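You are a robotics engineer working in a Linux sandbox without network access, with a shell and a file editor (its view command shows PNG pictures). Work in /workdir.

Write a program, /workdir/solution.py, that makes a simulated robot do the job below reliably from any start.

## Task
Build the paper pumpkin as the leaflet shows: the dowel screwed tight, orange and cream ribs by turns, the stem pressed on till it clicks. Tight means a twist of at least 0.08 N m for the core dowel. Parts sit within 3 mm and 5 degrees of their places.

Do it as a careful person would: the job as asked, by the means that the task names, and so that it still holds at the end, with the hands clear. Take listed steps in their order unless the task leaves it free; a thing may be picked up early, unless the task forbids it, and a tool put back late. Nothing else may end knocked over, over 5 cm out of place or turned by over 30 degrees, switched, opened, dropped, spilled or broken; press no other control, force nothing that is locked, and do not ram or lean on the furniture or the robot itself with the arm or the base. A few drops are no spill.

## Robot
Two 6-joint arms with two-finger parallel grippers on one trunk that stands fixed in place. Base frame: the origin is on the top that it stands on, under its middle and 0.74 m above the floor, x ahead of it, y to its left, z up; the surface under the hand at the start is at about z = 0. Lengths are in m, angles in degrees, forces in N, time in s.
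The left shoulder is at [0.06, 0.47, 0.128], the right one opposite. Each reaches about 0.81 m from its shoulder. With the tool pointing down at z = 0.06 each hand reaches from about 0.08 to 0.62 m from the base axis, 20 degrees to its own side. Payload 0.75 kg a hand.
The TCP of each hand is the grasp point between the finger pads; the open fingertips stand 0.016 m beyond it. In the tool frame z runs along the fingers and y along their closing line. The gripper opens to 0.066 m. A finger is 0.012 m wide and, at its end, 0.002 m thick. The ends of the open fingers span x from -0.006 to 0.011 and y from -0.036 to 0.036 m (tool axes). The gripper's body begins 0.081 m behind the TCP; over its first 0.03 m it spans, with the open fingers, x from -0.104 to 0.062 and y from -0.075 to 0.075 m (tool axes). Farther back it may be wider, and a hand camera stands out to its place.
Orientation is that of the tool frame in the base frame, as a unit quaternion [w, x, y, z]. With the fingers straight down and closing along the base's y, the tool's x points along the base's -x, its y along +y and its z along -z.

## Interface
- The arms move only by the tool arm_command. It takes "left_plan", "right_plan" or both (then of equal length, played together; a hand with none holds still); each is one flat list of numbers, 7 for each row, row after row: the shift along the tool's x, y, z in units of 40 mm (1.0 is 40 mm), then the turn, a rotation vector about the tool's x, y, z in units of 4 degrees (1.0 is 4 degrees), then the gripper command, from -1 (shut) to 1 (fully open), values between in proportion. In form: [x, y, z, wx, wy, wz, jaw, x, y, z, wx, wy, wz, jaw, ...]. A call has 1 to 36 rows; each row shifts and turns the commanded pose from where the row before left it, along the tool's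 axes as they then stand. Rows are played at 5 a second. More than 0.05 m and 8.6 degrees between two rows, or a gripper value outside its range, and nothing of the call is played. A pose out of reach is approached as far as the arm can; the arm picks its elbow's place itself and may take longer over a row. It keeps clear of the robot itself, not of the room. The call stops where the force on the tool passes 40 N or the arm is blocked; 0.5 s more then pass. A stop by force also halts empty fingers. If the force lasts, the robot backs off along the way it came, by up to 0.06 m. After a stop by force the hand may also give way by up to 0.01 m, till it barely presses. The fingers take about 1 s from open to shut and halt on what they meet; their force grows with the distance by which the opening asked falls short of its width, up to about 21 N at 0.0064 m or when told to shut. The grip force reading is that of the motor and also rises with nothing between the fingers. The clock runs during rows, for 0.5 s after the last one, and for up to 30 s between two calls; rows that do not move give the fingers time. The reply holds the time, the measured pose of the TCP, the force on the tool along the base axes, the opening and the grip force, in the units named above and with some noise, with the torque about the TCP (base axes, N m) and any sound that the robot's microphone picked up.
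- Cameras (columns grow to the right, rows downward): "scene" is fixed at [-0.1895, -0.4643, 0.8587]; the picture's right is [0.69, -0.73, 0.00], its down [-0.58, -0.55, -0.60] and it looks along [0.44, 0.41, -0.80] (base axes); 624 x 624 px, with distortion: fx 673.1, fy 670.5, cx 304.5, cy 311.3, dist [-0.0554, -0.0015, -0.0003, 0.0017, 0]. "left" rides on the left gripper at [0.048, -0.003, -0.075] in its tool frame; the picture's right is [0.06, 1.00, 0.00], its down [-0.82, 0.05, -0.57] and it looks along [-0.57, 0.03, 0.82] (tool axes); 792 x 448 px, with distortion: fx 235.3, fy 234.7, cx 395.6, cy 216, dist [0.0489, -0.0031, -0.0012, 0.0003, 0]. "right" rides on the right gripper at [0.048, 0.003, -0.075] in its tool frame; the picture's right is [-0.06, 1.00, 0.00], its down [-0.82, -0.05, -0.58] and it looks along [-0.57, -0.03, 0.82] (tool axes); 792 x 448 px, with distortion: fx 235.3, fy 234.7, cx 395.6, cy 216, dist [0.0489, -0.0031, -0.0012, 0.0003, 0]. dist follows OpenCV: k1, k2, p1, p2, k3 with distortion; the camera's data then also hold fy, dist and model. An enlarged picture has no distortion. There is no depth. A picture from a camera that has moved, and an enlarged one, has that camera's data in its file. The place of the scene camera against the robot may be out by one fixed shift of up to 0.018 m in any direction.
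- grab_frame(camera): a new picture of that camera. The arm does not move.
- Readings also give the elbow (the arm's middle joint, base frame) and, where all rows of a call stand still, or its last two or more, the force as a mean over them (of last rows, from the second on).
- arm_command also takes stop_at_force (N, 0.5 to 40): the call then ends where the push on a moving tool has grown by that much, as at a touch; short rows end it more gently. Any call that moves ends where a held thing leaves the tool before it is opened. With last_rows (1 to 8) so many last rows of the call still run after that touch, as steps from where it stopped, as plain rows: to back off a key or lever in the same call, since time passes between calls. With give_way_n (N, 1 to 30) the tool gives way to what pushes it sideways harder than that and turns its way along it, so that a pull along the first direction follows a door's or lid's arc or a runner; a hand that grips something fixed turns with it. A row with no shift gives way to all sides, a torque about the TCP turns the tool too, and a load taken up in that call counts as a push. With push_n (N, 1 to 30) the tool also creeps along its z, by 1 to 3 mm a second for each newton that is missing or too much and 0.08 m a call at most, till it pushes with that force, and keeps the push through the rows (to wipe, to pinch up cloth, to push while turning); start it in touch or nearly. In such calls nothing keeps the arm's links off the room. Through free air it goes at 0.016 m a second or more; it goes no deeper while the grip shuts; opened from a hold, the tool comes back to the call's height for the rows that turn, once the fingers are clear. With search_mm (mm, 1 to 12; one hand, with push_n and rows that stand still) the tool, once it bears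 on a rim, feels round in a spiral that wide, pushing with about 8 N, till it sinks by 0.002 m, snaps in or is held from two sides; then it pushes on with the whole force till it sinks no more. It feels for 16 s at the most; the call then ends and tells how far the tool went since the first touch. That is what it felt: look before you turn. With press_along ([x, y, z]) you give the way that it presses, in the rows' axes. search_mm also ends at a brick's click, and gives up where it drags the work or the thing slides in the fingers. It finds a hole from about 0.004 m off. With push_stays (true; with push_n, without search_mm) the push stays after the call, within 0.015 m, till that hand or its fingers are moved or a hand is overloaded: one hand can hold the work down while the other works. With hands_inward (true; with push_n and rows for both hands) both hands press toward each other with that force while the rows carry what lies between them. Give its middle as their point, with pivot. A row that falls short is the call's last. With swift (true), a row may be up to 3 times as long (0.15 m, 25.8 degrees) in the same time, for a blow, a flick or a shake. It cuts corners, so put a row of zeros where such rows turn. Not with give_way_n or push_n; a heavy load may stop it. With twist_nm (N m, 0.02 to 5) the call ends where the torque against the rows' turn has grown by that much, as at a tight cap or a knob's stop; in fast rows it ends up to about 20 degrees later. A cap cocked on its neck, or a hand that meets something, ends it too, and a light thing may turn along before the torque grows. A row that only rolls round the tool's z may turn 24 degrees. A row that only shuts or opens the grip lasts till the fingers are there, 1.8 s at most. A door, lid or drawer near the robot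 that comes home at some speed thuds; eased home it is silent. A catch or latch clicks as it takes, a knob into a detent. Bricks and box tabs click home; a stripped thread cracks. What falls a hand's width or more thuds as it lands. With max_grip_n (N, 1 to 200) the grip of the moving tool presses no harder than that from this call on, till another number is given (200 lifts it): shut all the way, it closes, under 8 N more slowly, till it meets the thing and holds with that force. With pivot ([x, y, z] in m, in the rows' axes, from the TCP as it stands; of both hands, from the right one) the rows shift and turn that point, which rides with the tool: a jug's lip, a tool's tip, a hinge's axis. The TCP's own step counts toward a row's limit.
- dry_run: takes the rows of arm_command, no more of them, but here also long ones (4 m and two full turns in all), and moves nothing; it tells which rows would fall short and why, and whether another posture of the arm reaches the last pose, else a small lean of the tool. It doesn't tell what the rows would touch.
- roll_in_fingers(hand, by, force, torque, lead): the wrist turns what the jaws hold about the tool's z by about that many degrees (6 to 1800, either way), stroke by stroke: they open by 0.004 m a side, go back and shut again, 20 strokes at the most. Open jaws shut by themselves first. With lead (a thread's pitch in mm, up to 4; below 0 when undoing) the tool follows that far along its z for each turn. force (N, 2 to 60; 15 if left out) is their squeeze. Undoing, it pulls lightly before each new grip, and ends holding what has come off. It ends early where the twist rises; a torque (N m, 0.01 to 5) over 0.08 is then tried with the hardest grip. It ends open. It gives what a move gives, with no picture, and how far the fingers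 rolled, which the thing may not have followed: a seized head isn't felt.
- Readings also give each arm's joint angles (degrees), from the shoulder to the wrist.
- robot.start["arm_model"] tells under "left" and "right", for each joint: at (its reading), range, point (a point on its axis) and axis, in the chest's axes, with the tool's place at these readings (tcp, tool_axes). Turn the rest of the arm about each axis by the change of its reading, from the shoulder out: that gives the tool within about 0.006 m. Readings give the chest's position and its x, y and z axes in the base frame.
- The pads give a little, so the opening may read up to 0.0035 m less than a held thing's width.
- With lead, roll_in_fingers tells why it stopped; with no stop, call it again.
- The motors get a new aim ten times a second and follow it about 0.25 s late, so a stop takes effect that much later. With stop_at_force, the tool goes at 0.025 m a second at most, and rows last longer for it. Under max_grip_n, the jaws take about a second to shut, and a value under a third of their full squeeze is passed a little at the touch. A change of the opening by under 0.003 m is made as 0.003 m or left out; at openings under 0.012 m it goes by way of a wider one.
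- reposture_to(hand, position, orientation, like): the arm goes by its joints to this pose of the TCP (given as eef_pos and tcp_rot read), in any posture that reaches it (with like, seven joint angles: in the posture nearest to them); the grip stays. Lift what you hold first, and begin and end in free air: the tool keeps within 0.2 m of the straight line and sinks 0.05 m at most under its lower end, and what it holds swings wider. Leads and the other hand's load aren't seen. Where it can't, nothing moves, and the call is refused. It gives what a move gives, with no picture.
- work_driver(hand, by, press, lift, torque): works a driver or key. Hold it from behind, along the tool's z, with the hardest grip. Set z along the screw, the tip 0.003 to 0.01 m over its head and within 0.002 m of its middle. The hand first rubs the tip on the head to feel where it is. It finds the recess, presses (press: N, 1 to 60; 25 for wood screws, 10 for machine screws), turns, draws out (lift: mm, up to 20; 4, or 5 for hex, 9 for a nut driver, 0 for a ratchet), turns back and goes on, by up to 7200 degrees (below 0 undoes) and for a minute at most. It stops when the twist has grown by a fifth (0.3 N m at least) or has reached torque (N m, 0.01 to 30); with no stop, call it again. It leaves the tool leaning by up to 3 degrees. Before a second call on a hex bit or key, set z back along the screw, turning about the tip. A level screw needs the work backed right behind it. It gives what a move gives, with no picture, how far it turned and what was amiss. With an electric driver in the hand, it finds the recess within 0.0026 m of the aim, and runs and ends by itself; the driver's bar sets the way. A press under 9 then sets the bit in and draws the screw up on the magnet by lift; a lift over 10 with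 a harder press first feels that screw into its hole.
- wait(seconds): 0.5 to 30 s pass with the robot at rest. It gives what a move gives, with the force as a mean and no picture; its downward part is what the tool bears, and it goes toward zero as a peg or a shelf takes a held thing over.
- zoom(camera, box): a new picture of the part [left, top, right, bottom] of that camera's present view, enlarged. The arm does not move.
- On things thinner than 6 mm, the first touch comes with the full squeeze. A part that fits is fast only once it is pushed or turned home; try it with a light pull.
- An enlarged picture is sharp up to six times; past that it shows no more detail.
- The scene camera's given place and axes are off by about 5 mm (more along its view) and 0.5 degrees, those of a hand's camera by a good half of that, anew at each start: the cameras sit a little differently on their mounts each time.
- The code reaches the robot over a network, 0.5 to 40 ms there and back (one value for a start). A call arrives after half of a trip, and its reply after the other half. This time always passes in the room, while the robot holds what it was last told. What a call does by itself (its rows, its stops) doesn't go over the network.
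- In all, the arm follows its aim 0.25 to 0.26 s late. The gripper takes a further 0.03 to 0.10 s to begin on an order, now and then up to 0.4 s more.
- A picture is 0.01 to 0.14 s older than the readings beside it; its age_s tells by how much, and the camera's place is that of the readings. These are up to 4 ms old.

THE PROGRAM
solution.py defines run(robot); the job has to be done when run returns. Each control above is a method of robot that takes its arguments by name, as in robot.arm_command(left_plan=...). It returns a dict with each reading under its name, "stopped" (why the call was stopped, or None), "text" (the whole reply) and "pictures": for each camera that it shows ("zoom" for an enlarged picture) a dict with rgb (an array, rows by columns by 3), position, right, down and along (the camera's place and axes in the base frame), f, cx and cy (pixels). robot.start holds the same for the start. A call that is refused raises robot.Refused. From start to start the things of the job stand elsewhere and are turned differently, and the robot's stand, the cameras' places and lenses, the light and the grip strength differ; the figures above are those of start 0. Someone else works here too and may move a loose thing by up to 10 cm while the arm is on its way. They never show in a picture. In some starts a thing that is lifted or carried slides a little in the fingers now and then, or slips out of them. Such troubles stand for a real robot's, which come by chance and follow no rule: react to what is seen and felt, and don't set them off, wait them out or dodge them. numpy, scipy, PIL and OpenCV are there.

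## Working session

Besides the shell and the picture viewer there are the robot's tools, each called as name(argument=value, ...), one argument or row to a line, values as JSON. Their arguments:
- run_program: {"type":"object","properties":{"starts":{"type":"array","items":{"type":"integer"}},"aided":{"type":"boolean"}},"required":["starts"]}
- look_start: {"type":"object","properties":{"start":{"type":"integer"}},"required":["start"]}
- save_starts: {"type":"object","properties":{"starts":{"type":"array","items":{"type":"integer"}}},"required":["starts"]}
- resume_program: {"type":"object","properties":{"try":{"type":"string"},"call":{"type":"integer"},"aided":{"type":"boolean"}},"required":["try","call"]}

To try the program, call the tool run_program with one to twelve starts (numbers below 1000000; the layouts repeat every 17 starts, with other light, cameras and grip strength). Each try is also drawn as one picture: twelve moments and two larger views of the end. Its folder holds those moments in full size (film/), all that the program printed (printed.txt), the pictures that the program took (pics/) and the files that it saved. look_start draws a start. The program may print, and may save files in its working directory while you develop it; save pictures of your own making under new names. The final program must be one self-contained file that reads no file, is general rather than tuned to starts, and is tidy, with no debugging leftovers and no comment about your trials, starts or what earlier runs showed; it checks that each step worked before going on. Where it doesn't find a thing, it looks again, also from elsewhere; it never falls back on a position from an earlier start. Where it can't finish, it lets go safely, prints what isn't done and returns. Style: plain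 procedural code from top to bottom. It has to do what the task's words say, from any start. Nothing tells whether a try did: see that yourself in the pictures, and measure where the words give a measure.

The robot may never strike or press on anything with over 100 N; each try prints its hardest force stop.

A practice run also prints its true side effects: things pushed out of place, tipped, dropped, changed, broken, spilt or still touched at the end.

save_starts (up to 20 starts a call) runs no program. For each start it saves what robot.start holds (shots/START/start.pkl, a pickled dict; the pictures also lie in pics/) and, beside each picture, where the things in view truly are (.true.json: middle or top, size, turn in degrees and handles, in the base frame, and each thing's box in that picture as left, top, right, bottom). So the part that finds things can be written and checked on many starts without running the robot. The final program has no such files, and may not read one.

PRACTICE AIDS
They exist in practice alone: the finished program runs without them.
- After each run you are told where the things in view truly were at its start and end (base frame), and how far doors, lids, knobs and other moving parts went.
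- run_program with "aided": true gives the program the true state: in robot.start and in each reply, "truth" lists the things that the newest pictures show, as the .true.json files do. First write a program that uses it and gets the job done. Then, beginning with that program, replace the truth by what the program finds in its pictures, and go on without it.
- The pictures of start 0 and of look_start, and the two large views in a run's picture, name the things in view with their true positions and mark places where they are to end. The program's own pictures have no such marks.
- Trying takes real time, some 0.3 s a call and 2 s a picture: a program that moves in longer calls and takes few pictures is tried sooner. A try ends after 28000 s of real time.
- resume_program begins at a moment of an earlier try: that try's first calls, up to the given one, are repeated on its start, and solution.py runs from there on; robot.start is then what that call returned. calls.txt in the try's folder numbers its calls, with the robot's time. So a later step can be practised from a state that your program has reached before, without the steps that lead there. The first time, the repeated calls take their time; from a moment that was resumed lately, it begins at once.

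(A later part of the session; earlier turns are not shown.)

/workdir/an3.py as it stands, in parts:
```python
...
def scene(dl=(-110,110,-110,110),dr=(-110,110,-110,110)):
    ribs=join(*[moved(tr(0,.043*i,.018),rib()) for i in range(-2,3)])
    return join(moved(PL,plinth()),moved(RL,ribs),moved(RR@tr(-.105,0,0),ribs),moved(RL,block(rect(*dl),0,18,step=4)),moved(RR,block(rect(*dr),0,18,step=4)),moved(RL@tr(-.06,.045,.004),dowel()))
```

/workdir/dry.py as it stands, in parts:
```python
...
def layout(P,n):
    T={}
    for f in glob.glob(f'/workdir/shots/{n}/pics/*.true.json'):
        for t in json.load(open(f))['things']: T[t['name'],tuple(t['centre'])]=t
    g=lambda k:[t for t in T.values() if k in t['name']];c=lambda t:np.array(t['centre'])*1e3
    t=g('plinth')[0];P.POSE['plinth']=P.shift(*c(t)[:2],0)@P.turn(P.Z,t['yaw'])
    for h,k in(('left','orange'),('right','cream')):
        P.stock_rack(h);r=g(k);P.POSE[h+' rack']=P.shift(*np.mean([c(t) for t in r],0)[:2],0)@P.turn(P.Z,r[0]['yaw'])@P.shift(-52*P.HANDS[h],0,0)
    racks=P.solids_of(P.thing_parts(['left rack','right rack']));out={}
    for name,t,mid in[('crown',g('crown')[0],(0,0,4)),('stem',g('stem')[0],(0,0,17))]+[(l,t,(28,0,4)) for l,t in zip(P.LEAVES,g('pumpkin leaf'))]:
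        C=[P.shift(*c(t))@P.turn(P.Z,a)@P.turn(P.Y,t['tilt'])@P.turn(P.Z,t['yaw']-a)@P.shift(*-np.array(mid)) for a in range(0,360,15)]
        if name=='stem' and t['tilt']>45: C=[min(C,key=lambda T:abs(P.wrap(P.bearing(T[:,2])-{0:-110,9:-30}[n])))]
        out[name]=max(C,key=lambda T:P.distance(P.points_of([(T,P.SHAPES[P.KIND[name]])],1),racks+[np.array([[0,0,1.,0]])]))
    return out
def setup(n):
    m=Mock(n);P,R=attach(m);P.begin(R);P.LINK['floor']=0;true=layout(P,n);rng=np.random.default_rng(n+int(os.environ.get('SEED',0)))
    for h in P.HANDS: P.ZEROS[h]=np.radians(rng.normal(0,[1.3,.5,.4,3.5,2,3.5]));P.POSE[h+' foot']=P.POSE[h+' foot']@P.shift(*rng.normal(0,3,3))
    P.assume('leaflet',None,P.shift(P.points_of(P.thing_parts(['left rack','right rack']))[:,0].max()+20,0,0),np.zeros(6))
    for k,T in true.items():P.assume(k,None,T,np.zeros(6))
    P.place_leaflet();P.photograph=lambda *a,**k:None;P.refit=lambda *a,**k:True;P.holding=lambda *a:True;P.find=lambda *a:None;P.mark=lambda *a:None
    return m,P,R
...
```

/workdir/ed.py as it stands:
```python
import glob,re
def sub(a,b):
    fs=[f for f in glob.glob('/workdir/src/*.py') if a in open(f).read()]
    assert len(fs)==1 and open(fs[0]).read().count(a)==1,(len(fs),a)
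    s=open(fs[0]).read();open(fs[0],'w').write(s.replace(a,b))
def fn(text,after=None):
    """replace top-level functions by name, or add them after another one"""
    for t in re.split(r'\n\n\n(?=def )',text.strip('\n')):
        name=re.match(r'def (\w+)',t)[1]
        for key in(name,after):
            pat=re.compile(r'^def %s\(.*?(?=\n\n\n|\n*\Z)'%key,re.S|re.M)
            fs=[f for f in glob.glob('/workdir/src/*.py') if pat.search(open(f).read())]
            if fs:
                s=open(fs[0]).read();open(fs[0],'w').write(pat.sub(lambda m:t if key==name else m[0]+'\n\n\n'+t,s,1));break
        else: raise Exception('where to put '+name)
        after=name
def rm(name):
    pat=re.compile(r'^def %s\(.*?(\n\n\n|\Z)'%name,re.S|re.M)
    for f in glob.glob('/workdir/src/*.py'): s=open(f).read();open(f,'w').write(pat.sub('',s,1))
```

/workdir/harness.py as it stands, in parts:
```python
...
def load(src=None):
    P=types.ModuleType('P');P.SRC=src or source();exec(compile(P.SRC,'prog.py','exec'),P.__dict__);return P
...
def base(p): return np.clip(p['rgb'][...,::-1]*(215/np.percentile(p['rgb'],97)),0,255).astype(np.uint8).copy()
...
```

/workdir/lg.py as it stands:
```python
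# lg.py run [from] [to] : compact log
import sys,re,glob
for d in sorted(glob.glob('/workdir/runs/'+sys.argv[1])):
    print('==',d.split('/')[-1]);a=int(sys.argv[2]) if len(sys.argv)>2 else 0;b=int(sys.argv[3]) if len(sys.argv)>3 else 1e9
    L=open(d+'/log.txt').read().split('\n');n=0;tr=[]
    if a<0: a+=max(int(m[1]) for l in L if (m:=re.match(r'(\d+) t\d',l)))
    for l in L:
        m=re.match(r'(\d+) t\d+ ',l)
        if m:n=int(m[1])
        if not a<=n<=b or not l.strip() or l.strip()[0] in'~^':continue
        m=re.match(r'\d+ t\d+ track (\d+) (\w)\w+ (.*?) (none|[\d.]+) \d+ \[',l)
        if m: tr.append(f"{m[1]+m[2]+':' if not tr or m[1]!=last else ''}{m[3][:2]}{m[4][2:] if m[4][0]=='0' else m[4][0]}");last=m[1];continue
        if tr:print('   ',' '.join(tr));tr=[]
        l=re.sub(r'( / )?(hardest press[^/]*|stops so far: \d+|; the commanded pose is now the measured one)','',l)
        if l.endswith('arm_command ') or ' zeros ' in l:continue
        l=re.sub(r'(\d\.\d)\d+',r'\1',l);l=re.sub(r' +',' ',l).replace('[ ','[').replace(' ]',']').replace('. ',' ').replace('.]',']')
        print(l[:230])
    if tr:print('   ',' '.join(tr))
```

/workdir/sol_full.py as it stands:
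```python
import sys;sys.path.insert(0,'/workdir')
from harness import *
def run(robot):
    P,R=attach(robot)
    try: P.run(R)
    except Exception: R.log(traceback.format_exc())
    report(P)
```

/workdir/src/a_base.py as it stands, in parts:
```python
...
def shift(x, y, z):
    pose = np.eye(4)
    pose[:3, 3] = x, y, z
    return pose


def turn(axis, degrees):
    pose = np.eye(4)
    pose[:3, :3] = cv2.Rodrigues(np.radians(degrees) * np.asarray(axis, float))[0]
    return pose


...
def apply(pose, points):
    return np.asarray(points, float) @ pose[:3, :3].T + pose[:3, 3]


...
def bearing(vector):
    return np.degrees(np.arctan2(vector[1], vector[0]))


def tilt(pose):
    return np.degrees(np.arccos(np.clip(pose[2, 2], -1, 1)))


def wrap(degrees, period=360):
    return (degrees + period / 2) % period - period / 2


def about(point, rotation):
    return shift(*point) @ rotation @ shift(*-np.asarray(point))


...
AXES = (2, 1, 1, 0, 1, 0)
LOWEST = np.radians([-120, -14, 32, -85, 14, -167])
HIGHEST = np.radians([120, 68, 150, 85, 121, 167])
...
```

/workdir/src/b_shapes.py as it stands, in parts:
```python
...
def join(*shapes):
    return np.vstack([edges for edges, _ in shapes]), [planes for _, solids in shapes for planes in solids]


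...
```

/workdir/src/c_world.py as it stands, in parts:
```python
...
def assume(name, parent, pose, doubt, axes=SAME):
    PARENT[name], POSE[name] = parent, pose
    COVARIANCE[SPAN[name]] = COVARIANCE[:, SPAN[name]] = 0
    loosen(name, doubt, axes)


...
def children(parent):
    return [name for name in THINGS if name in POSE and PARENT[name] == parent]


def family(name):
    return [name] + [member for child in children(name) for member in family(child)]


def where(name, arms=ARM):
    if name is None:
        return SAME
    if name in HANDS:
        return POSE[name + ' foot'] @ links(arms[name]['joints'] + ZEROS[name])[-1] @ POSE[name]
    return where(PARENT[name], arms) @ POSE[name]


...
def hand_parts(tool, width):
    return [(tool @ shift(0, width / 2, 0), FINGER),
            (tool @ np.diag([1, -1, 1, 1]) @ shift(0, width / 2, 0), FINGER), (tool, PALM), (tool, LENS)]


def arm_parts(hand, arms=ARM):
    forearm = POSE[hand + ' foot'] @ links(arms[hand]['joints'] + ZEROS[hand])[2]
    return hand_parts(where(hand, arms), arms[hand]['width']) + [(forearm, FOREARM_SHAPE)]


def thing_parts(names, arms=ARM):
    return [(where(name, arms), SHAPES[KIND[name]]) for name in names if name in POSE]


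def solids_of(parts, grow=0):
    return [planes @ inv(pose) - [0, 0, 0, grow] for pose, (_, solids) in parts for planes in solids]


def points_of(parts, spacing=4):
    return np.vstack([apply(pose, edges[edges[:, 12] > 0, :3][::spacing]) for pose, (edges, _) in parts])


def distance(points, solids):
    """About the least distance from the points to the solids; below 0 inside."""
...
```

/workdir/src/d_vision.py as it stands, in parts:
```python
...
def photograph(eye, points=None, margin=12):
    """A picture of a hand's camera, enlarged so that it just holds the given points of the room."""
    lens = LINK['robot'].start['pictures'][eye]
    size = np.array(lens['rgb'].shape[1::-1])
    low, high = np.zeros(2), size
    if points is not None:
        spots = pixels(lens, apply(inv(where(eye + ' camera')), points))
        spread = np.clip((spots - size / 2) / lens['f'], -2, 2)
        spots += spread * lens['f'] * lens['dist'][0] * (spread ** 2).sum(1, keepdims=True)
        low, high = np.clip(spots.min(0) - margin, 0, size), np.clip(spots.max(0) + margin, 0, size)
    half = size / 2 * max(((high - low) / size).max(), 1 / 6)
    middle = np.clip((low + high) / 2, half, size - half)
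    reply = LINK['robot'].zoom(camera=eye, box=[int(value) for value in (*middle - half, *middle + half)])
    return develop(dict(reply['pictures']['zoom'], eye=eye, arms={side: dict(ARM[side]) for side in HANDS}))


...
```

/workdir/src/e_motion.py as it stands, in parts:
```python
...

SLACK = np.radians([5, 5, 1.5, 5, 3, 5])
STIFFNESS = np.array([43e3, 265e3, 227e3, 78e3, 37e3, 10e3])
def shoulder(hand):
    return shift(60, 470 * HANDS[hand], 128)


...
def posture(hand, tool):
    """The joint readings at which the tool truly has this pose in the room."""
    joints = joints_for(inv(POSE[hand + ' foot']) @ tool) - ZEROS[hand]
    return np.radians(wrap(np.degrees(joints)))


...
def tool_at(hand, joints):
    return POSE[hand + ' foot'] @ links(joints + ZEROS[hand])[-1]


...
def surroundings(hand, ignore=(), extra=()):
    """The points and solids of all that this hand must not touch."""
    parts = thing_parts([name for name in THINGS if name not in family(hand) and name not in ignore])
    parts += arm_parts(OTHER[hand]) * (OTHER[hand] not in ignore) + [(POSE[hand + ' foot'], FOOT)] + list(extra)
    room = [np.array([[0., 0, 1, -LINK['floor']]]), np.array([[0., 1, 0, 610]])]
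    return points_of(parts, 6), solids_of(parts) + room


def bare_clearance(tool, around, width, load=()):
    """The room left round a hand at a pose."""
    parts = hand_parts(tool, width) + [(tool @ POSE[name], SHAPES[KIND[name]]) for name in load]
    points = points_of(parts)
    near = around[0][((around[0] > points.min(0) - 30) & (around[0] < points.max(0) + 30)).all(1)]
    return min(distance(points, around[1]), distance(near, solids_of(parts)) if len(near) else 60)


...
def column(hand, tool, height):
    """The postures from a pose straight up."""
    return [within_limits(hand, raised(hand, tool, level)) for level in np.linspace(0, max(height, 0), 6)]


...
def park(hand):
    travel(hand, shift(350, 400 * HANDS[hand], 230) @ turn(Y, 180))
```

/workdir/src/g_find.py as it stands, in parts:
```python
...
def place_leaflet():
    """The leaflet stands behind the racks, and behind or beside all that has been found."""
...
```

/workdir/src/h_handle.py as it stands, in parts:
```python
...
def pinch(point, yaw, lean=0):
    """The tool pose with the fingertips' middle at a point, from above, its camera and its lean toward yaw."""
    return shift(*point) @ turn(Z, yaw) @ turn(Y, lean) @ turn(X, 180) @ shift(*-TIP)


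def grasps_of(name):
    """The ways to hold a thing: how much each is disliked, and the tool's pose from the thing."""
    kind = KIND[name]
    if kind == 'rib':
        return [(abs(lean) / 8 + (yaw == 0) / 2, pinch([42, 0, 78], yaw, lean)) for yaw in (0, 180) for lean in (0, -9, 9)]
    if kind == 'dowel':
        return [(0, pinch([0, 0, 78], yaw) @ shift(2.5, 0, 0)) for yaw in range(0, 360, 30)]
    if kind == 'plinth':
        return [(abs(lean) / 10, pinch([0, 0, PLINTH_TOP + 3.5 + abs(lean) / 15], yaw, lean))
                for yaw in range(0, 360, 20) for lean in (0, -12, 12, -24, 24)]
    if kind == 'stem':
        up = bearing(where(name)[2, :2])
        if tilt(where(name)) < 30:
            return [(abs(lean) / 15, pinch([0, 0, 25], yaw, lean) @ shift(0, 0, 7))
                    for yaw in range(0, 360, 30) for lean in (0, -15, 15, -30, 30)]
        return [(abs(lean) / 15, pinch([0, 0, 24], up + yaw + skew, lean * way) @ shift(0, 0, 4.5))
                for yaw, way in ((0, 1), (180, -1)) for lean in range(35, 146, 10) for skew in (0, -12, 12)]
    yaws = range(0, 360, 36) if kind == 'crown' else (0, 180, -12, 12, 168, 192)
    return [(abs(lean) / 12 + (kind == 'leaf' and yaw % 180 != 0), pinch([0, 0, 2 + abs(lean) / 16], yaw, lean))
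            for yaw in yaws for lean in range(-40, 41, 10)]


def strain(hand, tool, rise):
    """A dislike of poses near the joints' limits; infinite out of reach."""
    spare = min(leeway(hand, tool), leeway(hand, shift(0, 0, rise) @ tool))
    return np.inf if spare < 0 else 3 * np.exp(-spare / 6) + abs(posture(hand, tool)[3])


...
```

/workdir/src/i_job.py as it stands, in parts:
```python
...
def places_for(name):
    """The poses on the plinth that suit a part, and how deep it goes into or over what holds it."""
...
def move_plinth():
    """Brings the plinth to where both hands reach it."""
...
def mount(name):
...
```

```bash
cd /workdir && cat > an23.py <<'EOF'
from dry import *
os.makedirs('/tmp/x',exist_ok=True);os.chdir('/tmp/x')
for n in range(17):
    m,P,R=setup(n)
    s=P.shoulder('right')[:2,3]
    def f(k):
        T=P.where(k);return f"({T[0,3]:.0f},{T[1,3]:.0f},{T[2,3]:.0f}|{P.bearing(T[:,0]):.0f},{P.tilt(T):.0f})"
    c=sorted(P.norm(P.apply(P.where(r),[42,0,0])[:2]-s) for r in P.RIBS['right'])
    print(n,'pl',f('plinth'),'L',f('left rack'),'R',f('right rack'),'cr',f('crown'),'l',f('leaf 1'),round(P.norm(P.where('leaf 1')[:2,3]-s)),f('leaf 2'),round(P.norm(P.where('leaf 2')[:2,3]-s)),'st',f('stem'),'rib',round(c[0]),'lf',P.where('leaflet')[:2,3].round())
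EOF
python3 an23.py; for n in 0 6 11 13 15; do python3 lg.py dry_$n -12; done
```

```text
0 pl (384,-26,0|-70,0) L (359,216,0|-89,0) R (403,-300,0|-90,0) cr (229,55,0|-142,0) l (188,-339,0|-9,5) 184 (402,-325,18|-90,0) 371 st (499,-420,11|165,92) rib 346 lf [533.   0.]
1 pl (309,-56,0|-103,0) L (321,197,0|-88,0) R (314,-306,0|-81,0) cr (240,308,15|-2,39) l (242,-417,21|-82,23) 189 (318,-330,18|-81,0) 293 st (482,-390,0|81,0) rib 266 lf [460.   0.]
2 pl (300,-72,0|-87,0) L (323,210,0|-90,0) R (323,-300,0|-90,0) cr (421,56,0|72,0) l (213,-385,18|23,0) 175 (323,-325,18|-90,0) 300 st (413,-429,0|143,0) rib 292 lf [458.   0.]
3 pl (280,-28,0|-66,0) L (323,210,0|-90,0) R (323,-300,0|-90,0) cr (402,324,15|18,38) l (191,-358,4|-55,21) 172 (323,-325,18|-90,0) 300 st (396,-428,0|126,0) rib 292 lf [453.   0.]
4 pl (279,-14,0|-109,0) L (341,202,0|-88,0) R (298,-296,0|-103,0) cr (203,169,0|114,0) l (123,-344,0|32,5) 141 (292,-320,18|-103,0) 277 st (379,-417,18|-133,0) rib 305 lf [475.   0.]
5 pl (310,-32,0|-74,0) L (329,196,0|-91,0) R (340,-309,0|-88,0) cr (176,243,0|33,0) l (209,-350,0|125,5) 191 (341,-334,18|-88,0) 312 st (450,-360,18|-10,0) rib 292 lf [474.   0.]
6 pl (306,-72,0|-114,0) L (327,207,0|-90,0) R (330,-307,0|-83,0) cr (180,130,0|-97,0) l (286,-455,3|133,17) 227 (333,-332,18|-83,0) 305 st (487,-362,0|-34,0) rib 278 lf [472.   0.]
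7 pl (283,-25,0|-104,0) L (292,210,0|-80,0) R (299,-306,0|-87,0) cr (202,317,12|-17,29) l (250,-370,18|176,0) 215 (300,-331,18|-87,0) 277 st (359,-454,0|-114,0) rib 268 lf [440.   0.]
8 pl (323,-16,0|-89,0) L (377,217,0|-94,0) R (381,-297,0|-90,0) cr (211,31,0|12,0) l (247,-421,4|73,21) 194 (380,-322,18|-90,0) 353 st (437,-437,0|90,0) rib 333 lf [514.   0.]
9 pl (343,-44,0|-88,0) L (373,210,0|-90,0) R (351,-302,0|-84,0) cr (449,65,0|97,0) l (263,-427,16|-135,25) 207 (353,-326,18|-84,0) 326 st (475,-399,11|-120,92) rib 297 lf [503.   0.]
10 pl (324,-65,0|-95,0) L (367,201,0|-96,0) R (391,-306,0|-82,0) cr (193,177,0|-54,0) l (235,-374,0|-127,5) 199 (394,-331,18|-82,0) 362 st (427,-423,0|-73,0) rib 319 lf [535.   0.]
11 pl (313,-27,0|-67,0) L (331,202,0|-86,0) R (359,-299,0|-90,0) cr (443,-6,0|-91,0) l (165,-370,0|120,5) 145 (359,-324,18|-90,0) 333 st (363,-446,0|96,0) rib 316 lf [489.   0.]
12 pl (292,-60,0|-73,0) L (311,201,0|-106,0) R (316,-308,0|-98,0) cr (273,66,0|-160,0) l (183,-360,0|114,5) 165 (312,-333,18|-98,0) 287 st (383,-341,18|-119,0) rib 296 lf [467.   0.]
13 pl (324,-40,0|-100,0) L (337,214,0|-87,0) R (313,-306,0|-81,0) cr (168,96,0|-147,0) l (270,-430,19|127,11) 214 (318,-330,18|-81,0) 293 st (478,-404,0|-87,0) rib 264 lf [473.   0.]
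14 pl (337,-57,0|-98,0) L (316,215,0|-92,0) R (292,-303,0|-69,0) cr (314,78,0|-104,0) l (220,-446,13|-88,27) 162 (301,-327,18|-69,0) 280 st (395,-359,18|7,0) rib 233 lf [454.   0.]
15 pl (397,-76,0|-68,0) L (372,214,0|-80,0) R (347,-303,0|-84,0) cr (195,19,0|-60,0) l (279,-335,18|-84,0) 257 (349,-328,18|-84,0) 322 st (553,-296,0|47,0) rib 294 lf [519.  29.]
16 pl (282,-33,0|-115,0) L (323,210,0|-90,0) R (344,-315,0|-95,0) cr (177,195,0|-101,0) l (181,-364,0|170,5) 161 (342,-340,18|-95,0) 311 st (386,-371,18|110,0) rib 303 lf [483.   0.]
== dry_0
224 t445 miss [-0.0 0.5 1.0]
225 t447 taken leaf 2 0.0 [2.7 -0.1 0.7 -0.1 0.1 0.4]
231 t458 in [-0.7 -0.3 21.2] [0.3 -0.1 11.1] [0 0 0]
232 t460 seat [-0.3 -0.3 -2.5] [-0.1 -0.0 0.0] [0 0 0]
234 t463 RESULT leaf 2 True [-0.3 -0.3 4.7 0.5 -0.3 0.1]
234 t463 plan stem right [-2.5 -11.8 26.7 -105.3 -85.3 -54.8] [-11 26 104 53 59 -111]
== dry_6
211 t418 miss [0.7 1.4 3.4]
213 t421 miss [1.0 2.1 4.3]
215 t423 miss [1.1 2.7 4.9]
217 t426 taken leaf 2 0.0 [-0.0 0.0 10.9 0.1 -0.0 -0.0]
218 t427 aside leaf 2
== dry_11
183 t349 in [-0.2 -0.9 44.5] [0.6 1.1 22.3] [0 0 0]
184 t351 seat [0.5 -0.4 -7.0] [-0.4 -0.6 0.0] [0 0 0]
186 t354 RESULT crown True [0.2 0.2 -5.6 -0.3 -0.5 0]
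186 t354 plan leaf 1 right [13.5 -2.8 13.7 -14.6 -139.3 -5.3] [80 7 142 -25 72 -13]
189 t362 miss [-0.4 -0.0 1.2]
190 t363 taken leaf 1 0.0 [1.9 0.0 -0.3 0.2 -0.4 0.0]
== dry_13
174 t324 miss [0.0 0.1 3]
175 t326 taken cream rib 5 0.0 [-0.8 0.0 -0.1 -0.0 -0.0 -0.1]
181 t343 in [0.1 1.1 17.5] [1.0 -0.7 7.5] [0 0 0]
182 t344 seat [0.8 1.1 -3.1] [0.2 -0.2 0.0] [0 0 0]
184 t347 RESULT cream rib 5 True [-0.1 0.1 1.8 -0.1 0.2 0]
== dry_15
63 t111 hover [-2.0 -1.4 10.6]
65 t114 hover [-2.0 -1.2 10.9]
67 t117 hover [-2.0 -1.2 11.0]
69 t120 hover [-2.0 -1.1 11.1]
71 t122 hover [-2.0 -1.1 11.1]
73 t125 hover [-2.0 -1.1 11.1]
```

```bash
cd /workdir && cat > /tmp/e.py <<'EOF'
import sys;sys.path.insert(0,'/workdir')
from ed import *
sub("LOWEST = np.radians([-120, -14,","LOWEST = np.radians([-120, -20,")
sub("SLACK = np.radians([5, 5, 1.5,","SLACK = np.radians([5, 2, 1.5,")
sub("for lean in (0, -9, 9)]","for lean in (0, -9, 9, -18, 18)]")
EOF
python3 /tmp/e.py; cat > an24.py <<'EOF'
from dry import *
os.makedirs('/tmp/x',exist_ok=True);os.chdir('/tmp/x')
for n in range(17):
    m,P,R=setup(n);name='leaf 1';T=P.where(name);ar=P.surroundings('right',[name,'left']);out={}
    for skew in (0,-7,7,-14,14):
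      for dy in (0,-12,12,-24,24):
        for yaw in (dy,180+dy):
          for lean in range(-60,61,10):
            g=P.pinch([0,0,2+abs(lean)/16+abs(skew)/7],yaw,lean)@P.about(P.TIP,P.turn(P.X,skew))
            if P.strain('right',T@g,25)<np.inf and P.bare_clearance(T@g,ar,30)>-.6: out.setdefault((abs(skew),abs(dy)),[]).append(abs(lean))
    d=T[:2,3]-P.shoulder('right')[:2,3]
    print(n,round(P.norm(d)),'rel',round(P.wrap(P.bearing(T[:,0])-P.bearing(d))),'up',(P.turn(P.Z,-P.bearing(d))@T)[:2,2].round(2),' '.join(f'{k[0]}/{k[1]}:{len(v)}({min(v)})' for k,v in sorted(out.items())[:4]))
EOF
python3 an24.py
```

```text
0 184 rel -55 up [ 0.04 -0.08] 0/0:8(0) 0/12:14(0) 0/24:8(0) 7/0:15(0)
1 189 rel -99 up [-0.11 -0.38] 0/0:1(60) 0/12:3(40) 0/24:6(20) 7/0:3(20)
2 175 rel -6 up [0. 0.] 0/0:3(10) 0/12:6(10) 0/24:6(10) 7/0:6(10)
3 172 rel -96 up [-0.27  0.23] 0/24:1(30) 7/24:6(30) 14/12:4(30) 14/24:5(20)
4 141 rel -31 up [ 0.07 -0.05] 0/12:1(40) 0/24:1(30) 7/12:4(30) 7/24:4(20)
5 191 rel 86 up [0.01 0.09] 0/0:4(30) 0/12:4(30) 0/24:3(0) 7/0:4(40)
6 227 rel 129 up [ 0.06 -0.29] 0/0:7(0) 0/12:11(0) 0/24:17(0) 7/0:14(0)
7 215 rel 148 up [0. 0.] 0/0:9(0) 0/12:16(0) 0/24:14(0) 7/0:15(0)
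8 194 rel 58 up [-0.35  0.09] 0/12:1(40) 0/24:1(30) 7/12:3(20) 7/24:5(20)
9 207 rel -147 up [-0.09 -0.41] 0/0:14(0) 0/12:23(0) 0/24:23(0) 7/0:27(0)
10 199 rel -156 up [-0.07 -0.05] 0/12:2(20) 0/24:8(10) 7/0:2(0) 7/12:8(0)
11 145 rel 77 up [0.02 0.08] 0/12:1(40) 0/24:2(30) 7/0:1(50) 7/12:4(30)
12 165 rel 72 up [0.02 0.09] 7/12:1(50) 14/24:1(50)
13 214 rel 116 up [-0.19 -0.01] 0/0:6(20) 0/12:11(20) 0/24:12(10) 7/0:13(10)
14 162 rel -97 up [-0.42 -0.17] 7/24:1(50) 14/24:2(50)
15 257 rel -116 up [0. 0.] 0/0:14(0) 0/12:20(0) 0/24:16(0) 7/0:20(0)
16 161 rel 129 up [-0.05  0.07] 0/0:4(30) 0/12:5(20) 0/24:3(20) 7/0:3(20)
```

```bash
cd /workdir && cat solution.py; ls runs | tail -25; tail -n 12 runs/038*/log.txt | cut -c1-300
```

```text
import sys;sys.path.insert(0,'/workdir')
from harness import *
import re
def run(robot):
    P=load();into(P,globals());f=open('log.txt','w',buffering=1);T0=reading(robot.start,'right');q0=joints_for(T0);first=1
    for q1,q3,q5 in((0,0,0),(0,0,90),(0,0,165),(0,60,0),(0,60,-90),(-15,0,0),(15,0,0),(15,0,90)):
        out=[]
        for q4 in(5,20,35,50,70,95,120):
            qs=[np.radians([35,q1,q2,q3,q4,q5]) for q2 in range(110,172,2)];qs=[q0+(qs[0]-q0)*s for s in(.25,.5,.75)]+qs
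            Ts=[T0]+[links(q)[-1] for q in qs];rows=[twist(inv(a)@b) for a,b in zip(Ts,Ts[1:])]
            try: t=robot.dry_run(right_plan=[float(v) for s in rows for v in(*s[:3]/40,*np.degrees(s[3:])/4,0)])['text']
            except Exception as e: t=str(e)
            if first: print(t[:700],file=f);first=0
            m=re.search(r'rows? (\d+)',t);out.append(110+2*(int(m[1])-4) if m else t[:20])
        print(q1,q3,q5,out,file=f)
035_start9
036_start2
036_start7
036_start9
037_start2
037_start7
037_start9
038_start14
dry_0
dry_1
dry_10
dry_11
dry_12
dry_13
dry_14
dry_15
dry_16
dry_2
dry_3
dry_4
dry_5
dry_6
dry_7
dry_8
dry_9
right hand would fall short: row 33, 34 (row 33: the arm would meet the robot's body; short by 0.013 m and 1.0 degrees; no clear posture reaches the last pose from here)
0 0 0 [168, 160, 154, 150, 148, 136, 140]
0 0 90 [162, 158, 152, 148, 142, 138, 142]
0 0 165 [156, 150, 148, 154, 146, 136, 140]
0 60 0 [166, 160, 158, 158, 156, 164, 158]
0 60 -90 [168, 164, 162, 162, 160, 168, 164]
-15 0 0 [168, 162, 158, 158, 150, 144, 140]
15 0 0 [166, 162, 154, 148, 144, 132, 140]
15 0 90 [166, 162, 150, 146, 138, 130, 138]
```

```bash
cd /workdir && cat > an25.py <<'EOF'
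from harness import *
import json
ims=[]
for n in (1,3,4,8,11,12,14,16):
    s=pickle.load(open(f'shots/{n}/start.pkl','rb'));p=s['pictures']['scene'];T=json.load(open(glob.glob(f'shots/{n}/pics/*scene.true.json')[0]))['things']
    L=[t for t in T if 'pumpkin leaf' in t['name']];t=min(L,key=lambda t:t['centre'][0]);b=t['box'];c=np.array([b[0]+b[2],b[1]+b[3]])/2;w=max(b[2]-b[0],b[3]-b[1])*2.6
    M=np.array([[150/w,0,150-c[0]*150/w],[0,150/w,150-c[1]*150/w]]);im=cv2.warpAffine(base(p),M,(300,300),flags=cv2.INTER_CUBIC);cv2.putText(im,str(n),(3,15),0,.55,(0,0,255),2);ims.append(im)
cv2.imwrite('v/a.png',np.vstack([np.hstack(ims[:4]),np.hstack(ims[4:])]))
EOF
python3 an25.py
```

```text
(no output)
```

View /workdir/v/a.png

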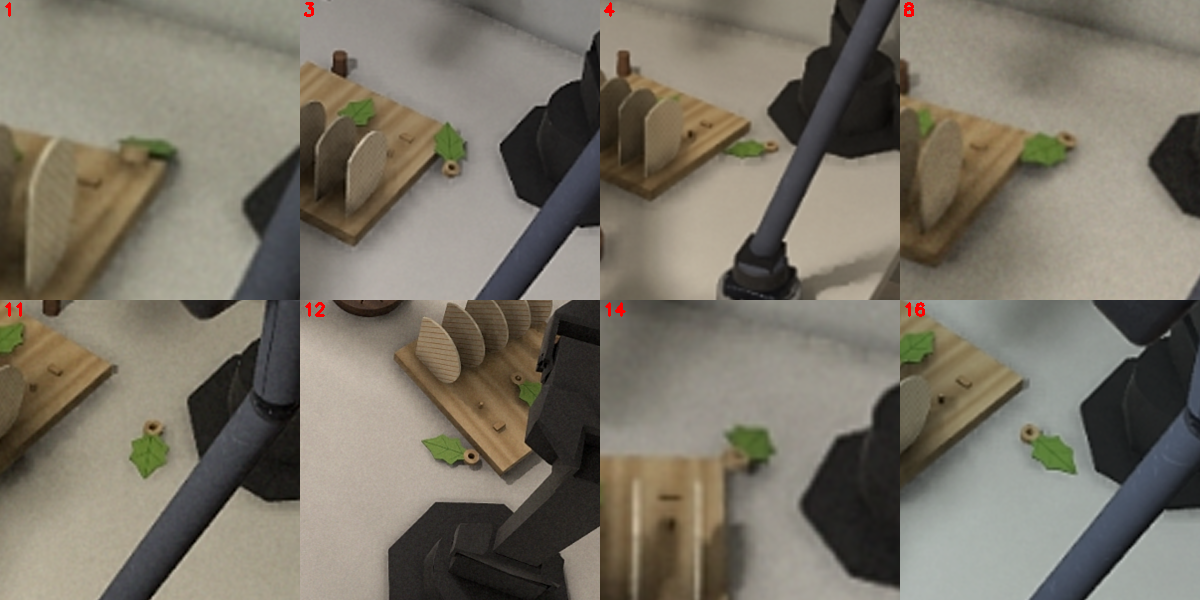

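```bash
cd /workdir && cat > an26.py <<'EOF'
from dry import *
os.makedirs('/tmp/x',exist_ok=True);os.chdir('/tmp/x')
def why(P,hand,tool,w=None,load=None):
    parts=P.hand_parts(tool,w or P.ARM[hand]['opening'])+[(tool@P.POSE[n],P.SHAPES[P.KIND[n]]) for n in P.children(hand)];pts=P.points_of(parts)
    d={n:P.distance(pts,P.solids_of(P.thing_parts([n]))) for n in P.THINGS if n in P.POSE and n not in P.family(hand)};d['other']=P.distance(pts,P.solids_of(P.arm_parts(P.OTHER[hand])));d['foot']=P.distance(pts,P.solids_of([(P.POSE[hand+' foot'],P.FOOT)]));d['table']=pts[:,2].min();d['wall']=pts[:,1].min()+610
    k=min(d,key=d.get);return k,round(d[k])
for n,name in((0,'stem'),(11,'leaf 1'),(13,'crown'),(6,'leaf 2')):
    m,P,R=setup(n);P.screw_down=lambda h:None;P.press_home=lambda h:None
    for h in P.HANDS:P.park(h)
    P.move_plinth()
    for k in P.STEPS[:P.STEPS.index(name)]: P.assume(k,'plinth',P.places_for(k)[0][0],np.zeros(6))
    tr=P.travel
    def travel(hand,tool,pace=30):
        try: tr(hand,tool,pace)
        except P.Trouble:
            for T in(P.where(hand),tool): print([(why(P,hand,P.tool_at(hand,q))) for q in P.column(hand,T,300)],np.degrees(P.posture(hand,T)).round())
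            raise
    P.travel=travel
    try:P.mount(name);print(n,'ok')
    except P.Trouble as e: print(n,e,P.fmt(P.where(name)),P.fmt(P.where('plinth')),np.degrees(P.ZEROS['left']),np.degrees(P.ZEROS['right']))
EOF
python3 an26.py; python3 lg.py dry_15 | head -20;  python3 lg.py dry_6 -22 | head
```

```text
[('cream rib 1', -1), ('crown', -4), ('dowel', 21), ('plinth', 60), ('plinth', 60), ('plinth', 60)] [  74.   32.   75.    8.   75. -114.]
[('wall', -11), ('wall', -11), ('wall', -11), ('wall', -11), ('wall', -11), ('wall', -11)] [ -13.   21.  103.   50.   64. -107.]
0 the right hand has no free way [499.4 -419.6 10.6 | yaw 164.6 tilt 92.0] [215.0 0.0 0.0 | yaw -70.0 tilt 0.0] [ 0.16 -0.07  0.26  0.37 -1.07  1.27] [-1.65 -0.31  0.02 -8.14 -0.44 -4.36]
11 ok
13 the crown is out of reach [60.3 180.4 -2.5 | yaw -159.9 tilt 0.6] [215.0 0.0 0.0 | yaw -100.0 tilt 0.0] [ 2.37 -1.54  0.38  0.24  2.64  1.35] [ 0.75  0.22 -0.14 -0.87  1.44  2.47]
6 ok
== dry_15
2 t5 plan crown left [4.7 -0 18 0 180 0] [-71 32 84 2 63 -16]
5 t12 miss [1.4 -1.4 1.5]
6 t13 taken crown 0.0 [0.6 -0.0 6.6 -0.3 0.6 -0.1]
7 t15 aside crown
14 t31 miss [-2.0 -0.1 1.5]
16 t34 miss [-2.9 0.7 6.0]
18 t37 miss [-3.0 1.6 9.3]
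20 t39 miss [-2.7 2.5 11.3]
28 t53 plan dowel left [1.1 1.9 94 90 -155.8 -0] [-27 13 99 2 68 -12]
31 t59 miss [1.5 -0.7 3.8]
33 t62 miss [1.6 -0.7 4.6]
35 t65 miss [1.6 -0.7 4.9]
37 t67 miss [1.6 -0.7 5.2]
39 t70 taken dowel 0.0 [1.1 -0.0 16.9 -0.0 0.6 0.1]
45 t82 in [1.3 -0.3 20.3] [-1.9 -0.6 -1.8] [0 0 0]
46 t83 seat [0.6 -0.6 1.2] [0.1 -0.1 -0.1] [0 0 0]
48 t87 RESULT dowel True [0.4 -0.5 1.1 0.1 -0.1 -0.0]
48 t87 plan orange rib 1 left [46.7 -0 94 0 180 0] [-51 11 98 2 70 24]
51 t92 miss [0.7 0.7 5.1]
== dry_6
203 t405 in [-0.0 1.4 39.3] [0.8 -0.7 15.2] [0 0 0]
204 t406 seat [-0.1 0.9 3.8] [-0.2 0.4 -0.1] [0 0 0]
206 t409 RESULT leaf 1 True [-0.2 0.6 6.2 -0.4 0.6 -0.0]
206 t409 plan leaf 2 right [-4.7 0 18 180 0 0] [27 3 128 3 49 -68]
209 t416 miss [0.2 0.3 2.1]
211 t418 miss [0.7 1.4 3.4]
213 t421 miss [1.0 2.1 4.3]
215 t423 miss [1.1 2.7 4.9]
217 t426 taken leaf 2 0.0 [-0.0 0.0 10.9 0.1 -0.0 -0.0]
```

```bash
cd /workdir && cat > /tmp/e.py <<'EOF'
import sys;sys.path.insert(0,'/workdir')
from ed import *
fn('''
def choose(name, hands, grasps, goals, rise):
    """The handiest hand, grasp and goal (a pose in the room) for a thing, or None."""
    plans, held = [], PARENT[name] in HANDS
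    for hand in hands:
        for number, (dislike, grasp) in enumerate(grasps):
            tool = where(name) @ grasp
            dislike += 0 if held else strain(hand, tool, 25)
            for goal in goals if dislike < np.inf else ():
                cost = dislike + strain(hand, goal @ grasp, rise)
                cost += .1 * abs(posture(hand, tool) - posture(hand, goal @ grasp))[5]
                plans += [(cost, len(plans), hand, number, goal)] * int(cost < np.inf)
    around = {hand: surroundings(hand, [name, OTHER[hand]]) for hand in hands}
    barred = set()
    for _, _, hand, number, goal in sorted(plans):
        grasp = grasps[number][1]
        if (hand, number) in barred:
            continue
        if not held and not open_to(where(name) @ grasp, around[hand], WIDTH[KIND[name]] + 14, -.6):
            barred.add((hand, number))
        elif open_to(goal @ grasp, around[hand], WIDTH[KIND[name]] + 8, -2 if held else 0):
            return hand, grasp, goal
''')
fn('''
def open_to(tool, around, width, least):
    """Whether a hand fits at a pose and can draw back from it."""
    return (bare_clearance(tool, around, width) > least
            and bare_clearance(shift(0, 0, 20) @ tool @ shift(0, 0, -40), around, width) > 11)
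''','strain')
EOF
python3 /tmp/e.py; python3 - <<'EOF'
s=open('/workdir/dry.py').read()
s=s.replace("    P.place_leaflet();","    P.softness=lambda *a:(np.zeros(6),np.zeros(6))\n    for h in P.HANDS:P.ARM[h]['bias']=np.zeros(6)\n    P.place_leaflet();")
open('/workdir/dry.py','w').write(s)
EOF
(timeout 560 python3 dry.py 0 1 2 3 4 5 6 7 8 > /tmp/d1 & timeout 560 python3 dry.py 9 10 11 12 13 14 15 16 > /tmp/d2; wait; cat /tmp/d1 /tmp/d2)
```

```text
0 ok 446 cpu 23 [215.   0.]
1 ok 430 cpu 24 [215. -10.]
2 ok 416 cpu 26 [215.   0.]
3 Trouble('the leaf 1 is out of reach') ['mount:1419', 'pick_up:1292'] leaf 1
4 ok 419 cpu 20 [215.   0.]
5 ok 424 cpu 25 [215.  -5.]
6 ok 441 cpu 21 [215.   5.]
7 ok 422 cpu 21 [215. -10.]
8 ok 447 cpu 28 [215.   0.]
9 ok 421 cpu 28 [215.   0.]
10 ok 419 cpu 24 [215.   0.]
11 ok 414 cpu 18 [215.   0.]
12 Trouble('the leaf 1 is out of reach') ['mount:1419', 'pick_up:1292'] leaf 1
13 ok 434 cpu 26 [215.   0.]
14 Trouble('the leaf 1 is out of reach') ['mount:1419', 'pick_up:1292'] leaf 1
15 ok 445 cpu 22 [215.   5.]
16 ok 436 cpu 18 [215.   0.]
```

```bash
cd /workdir && cp sol_full.py solution.py && df -h . | tail -1 && free -g | head -2 && du -sh runs
```

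```text
/dev/vda        252G  2.9G   79G   4% /
               total        used        free      shared  buff/cache   available
Mem:               3           0           3           0           0           3
1.4G	runs
```

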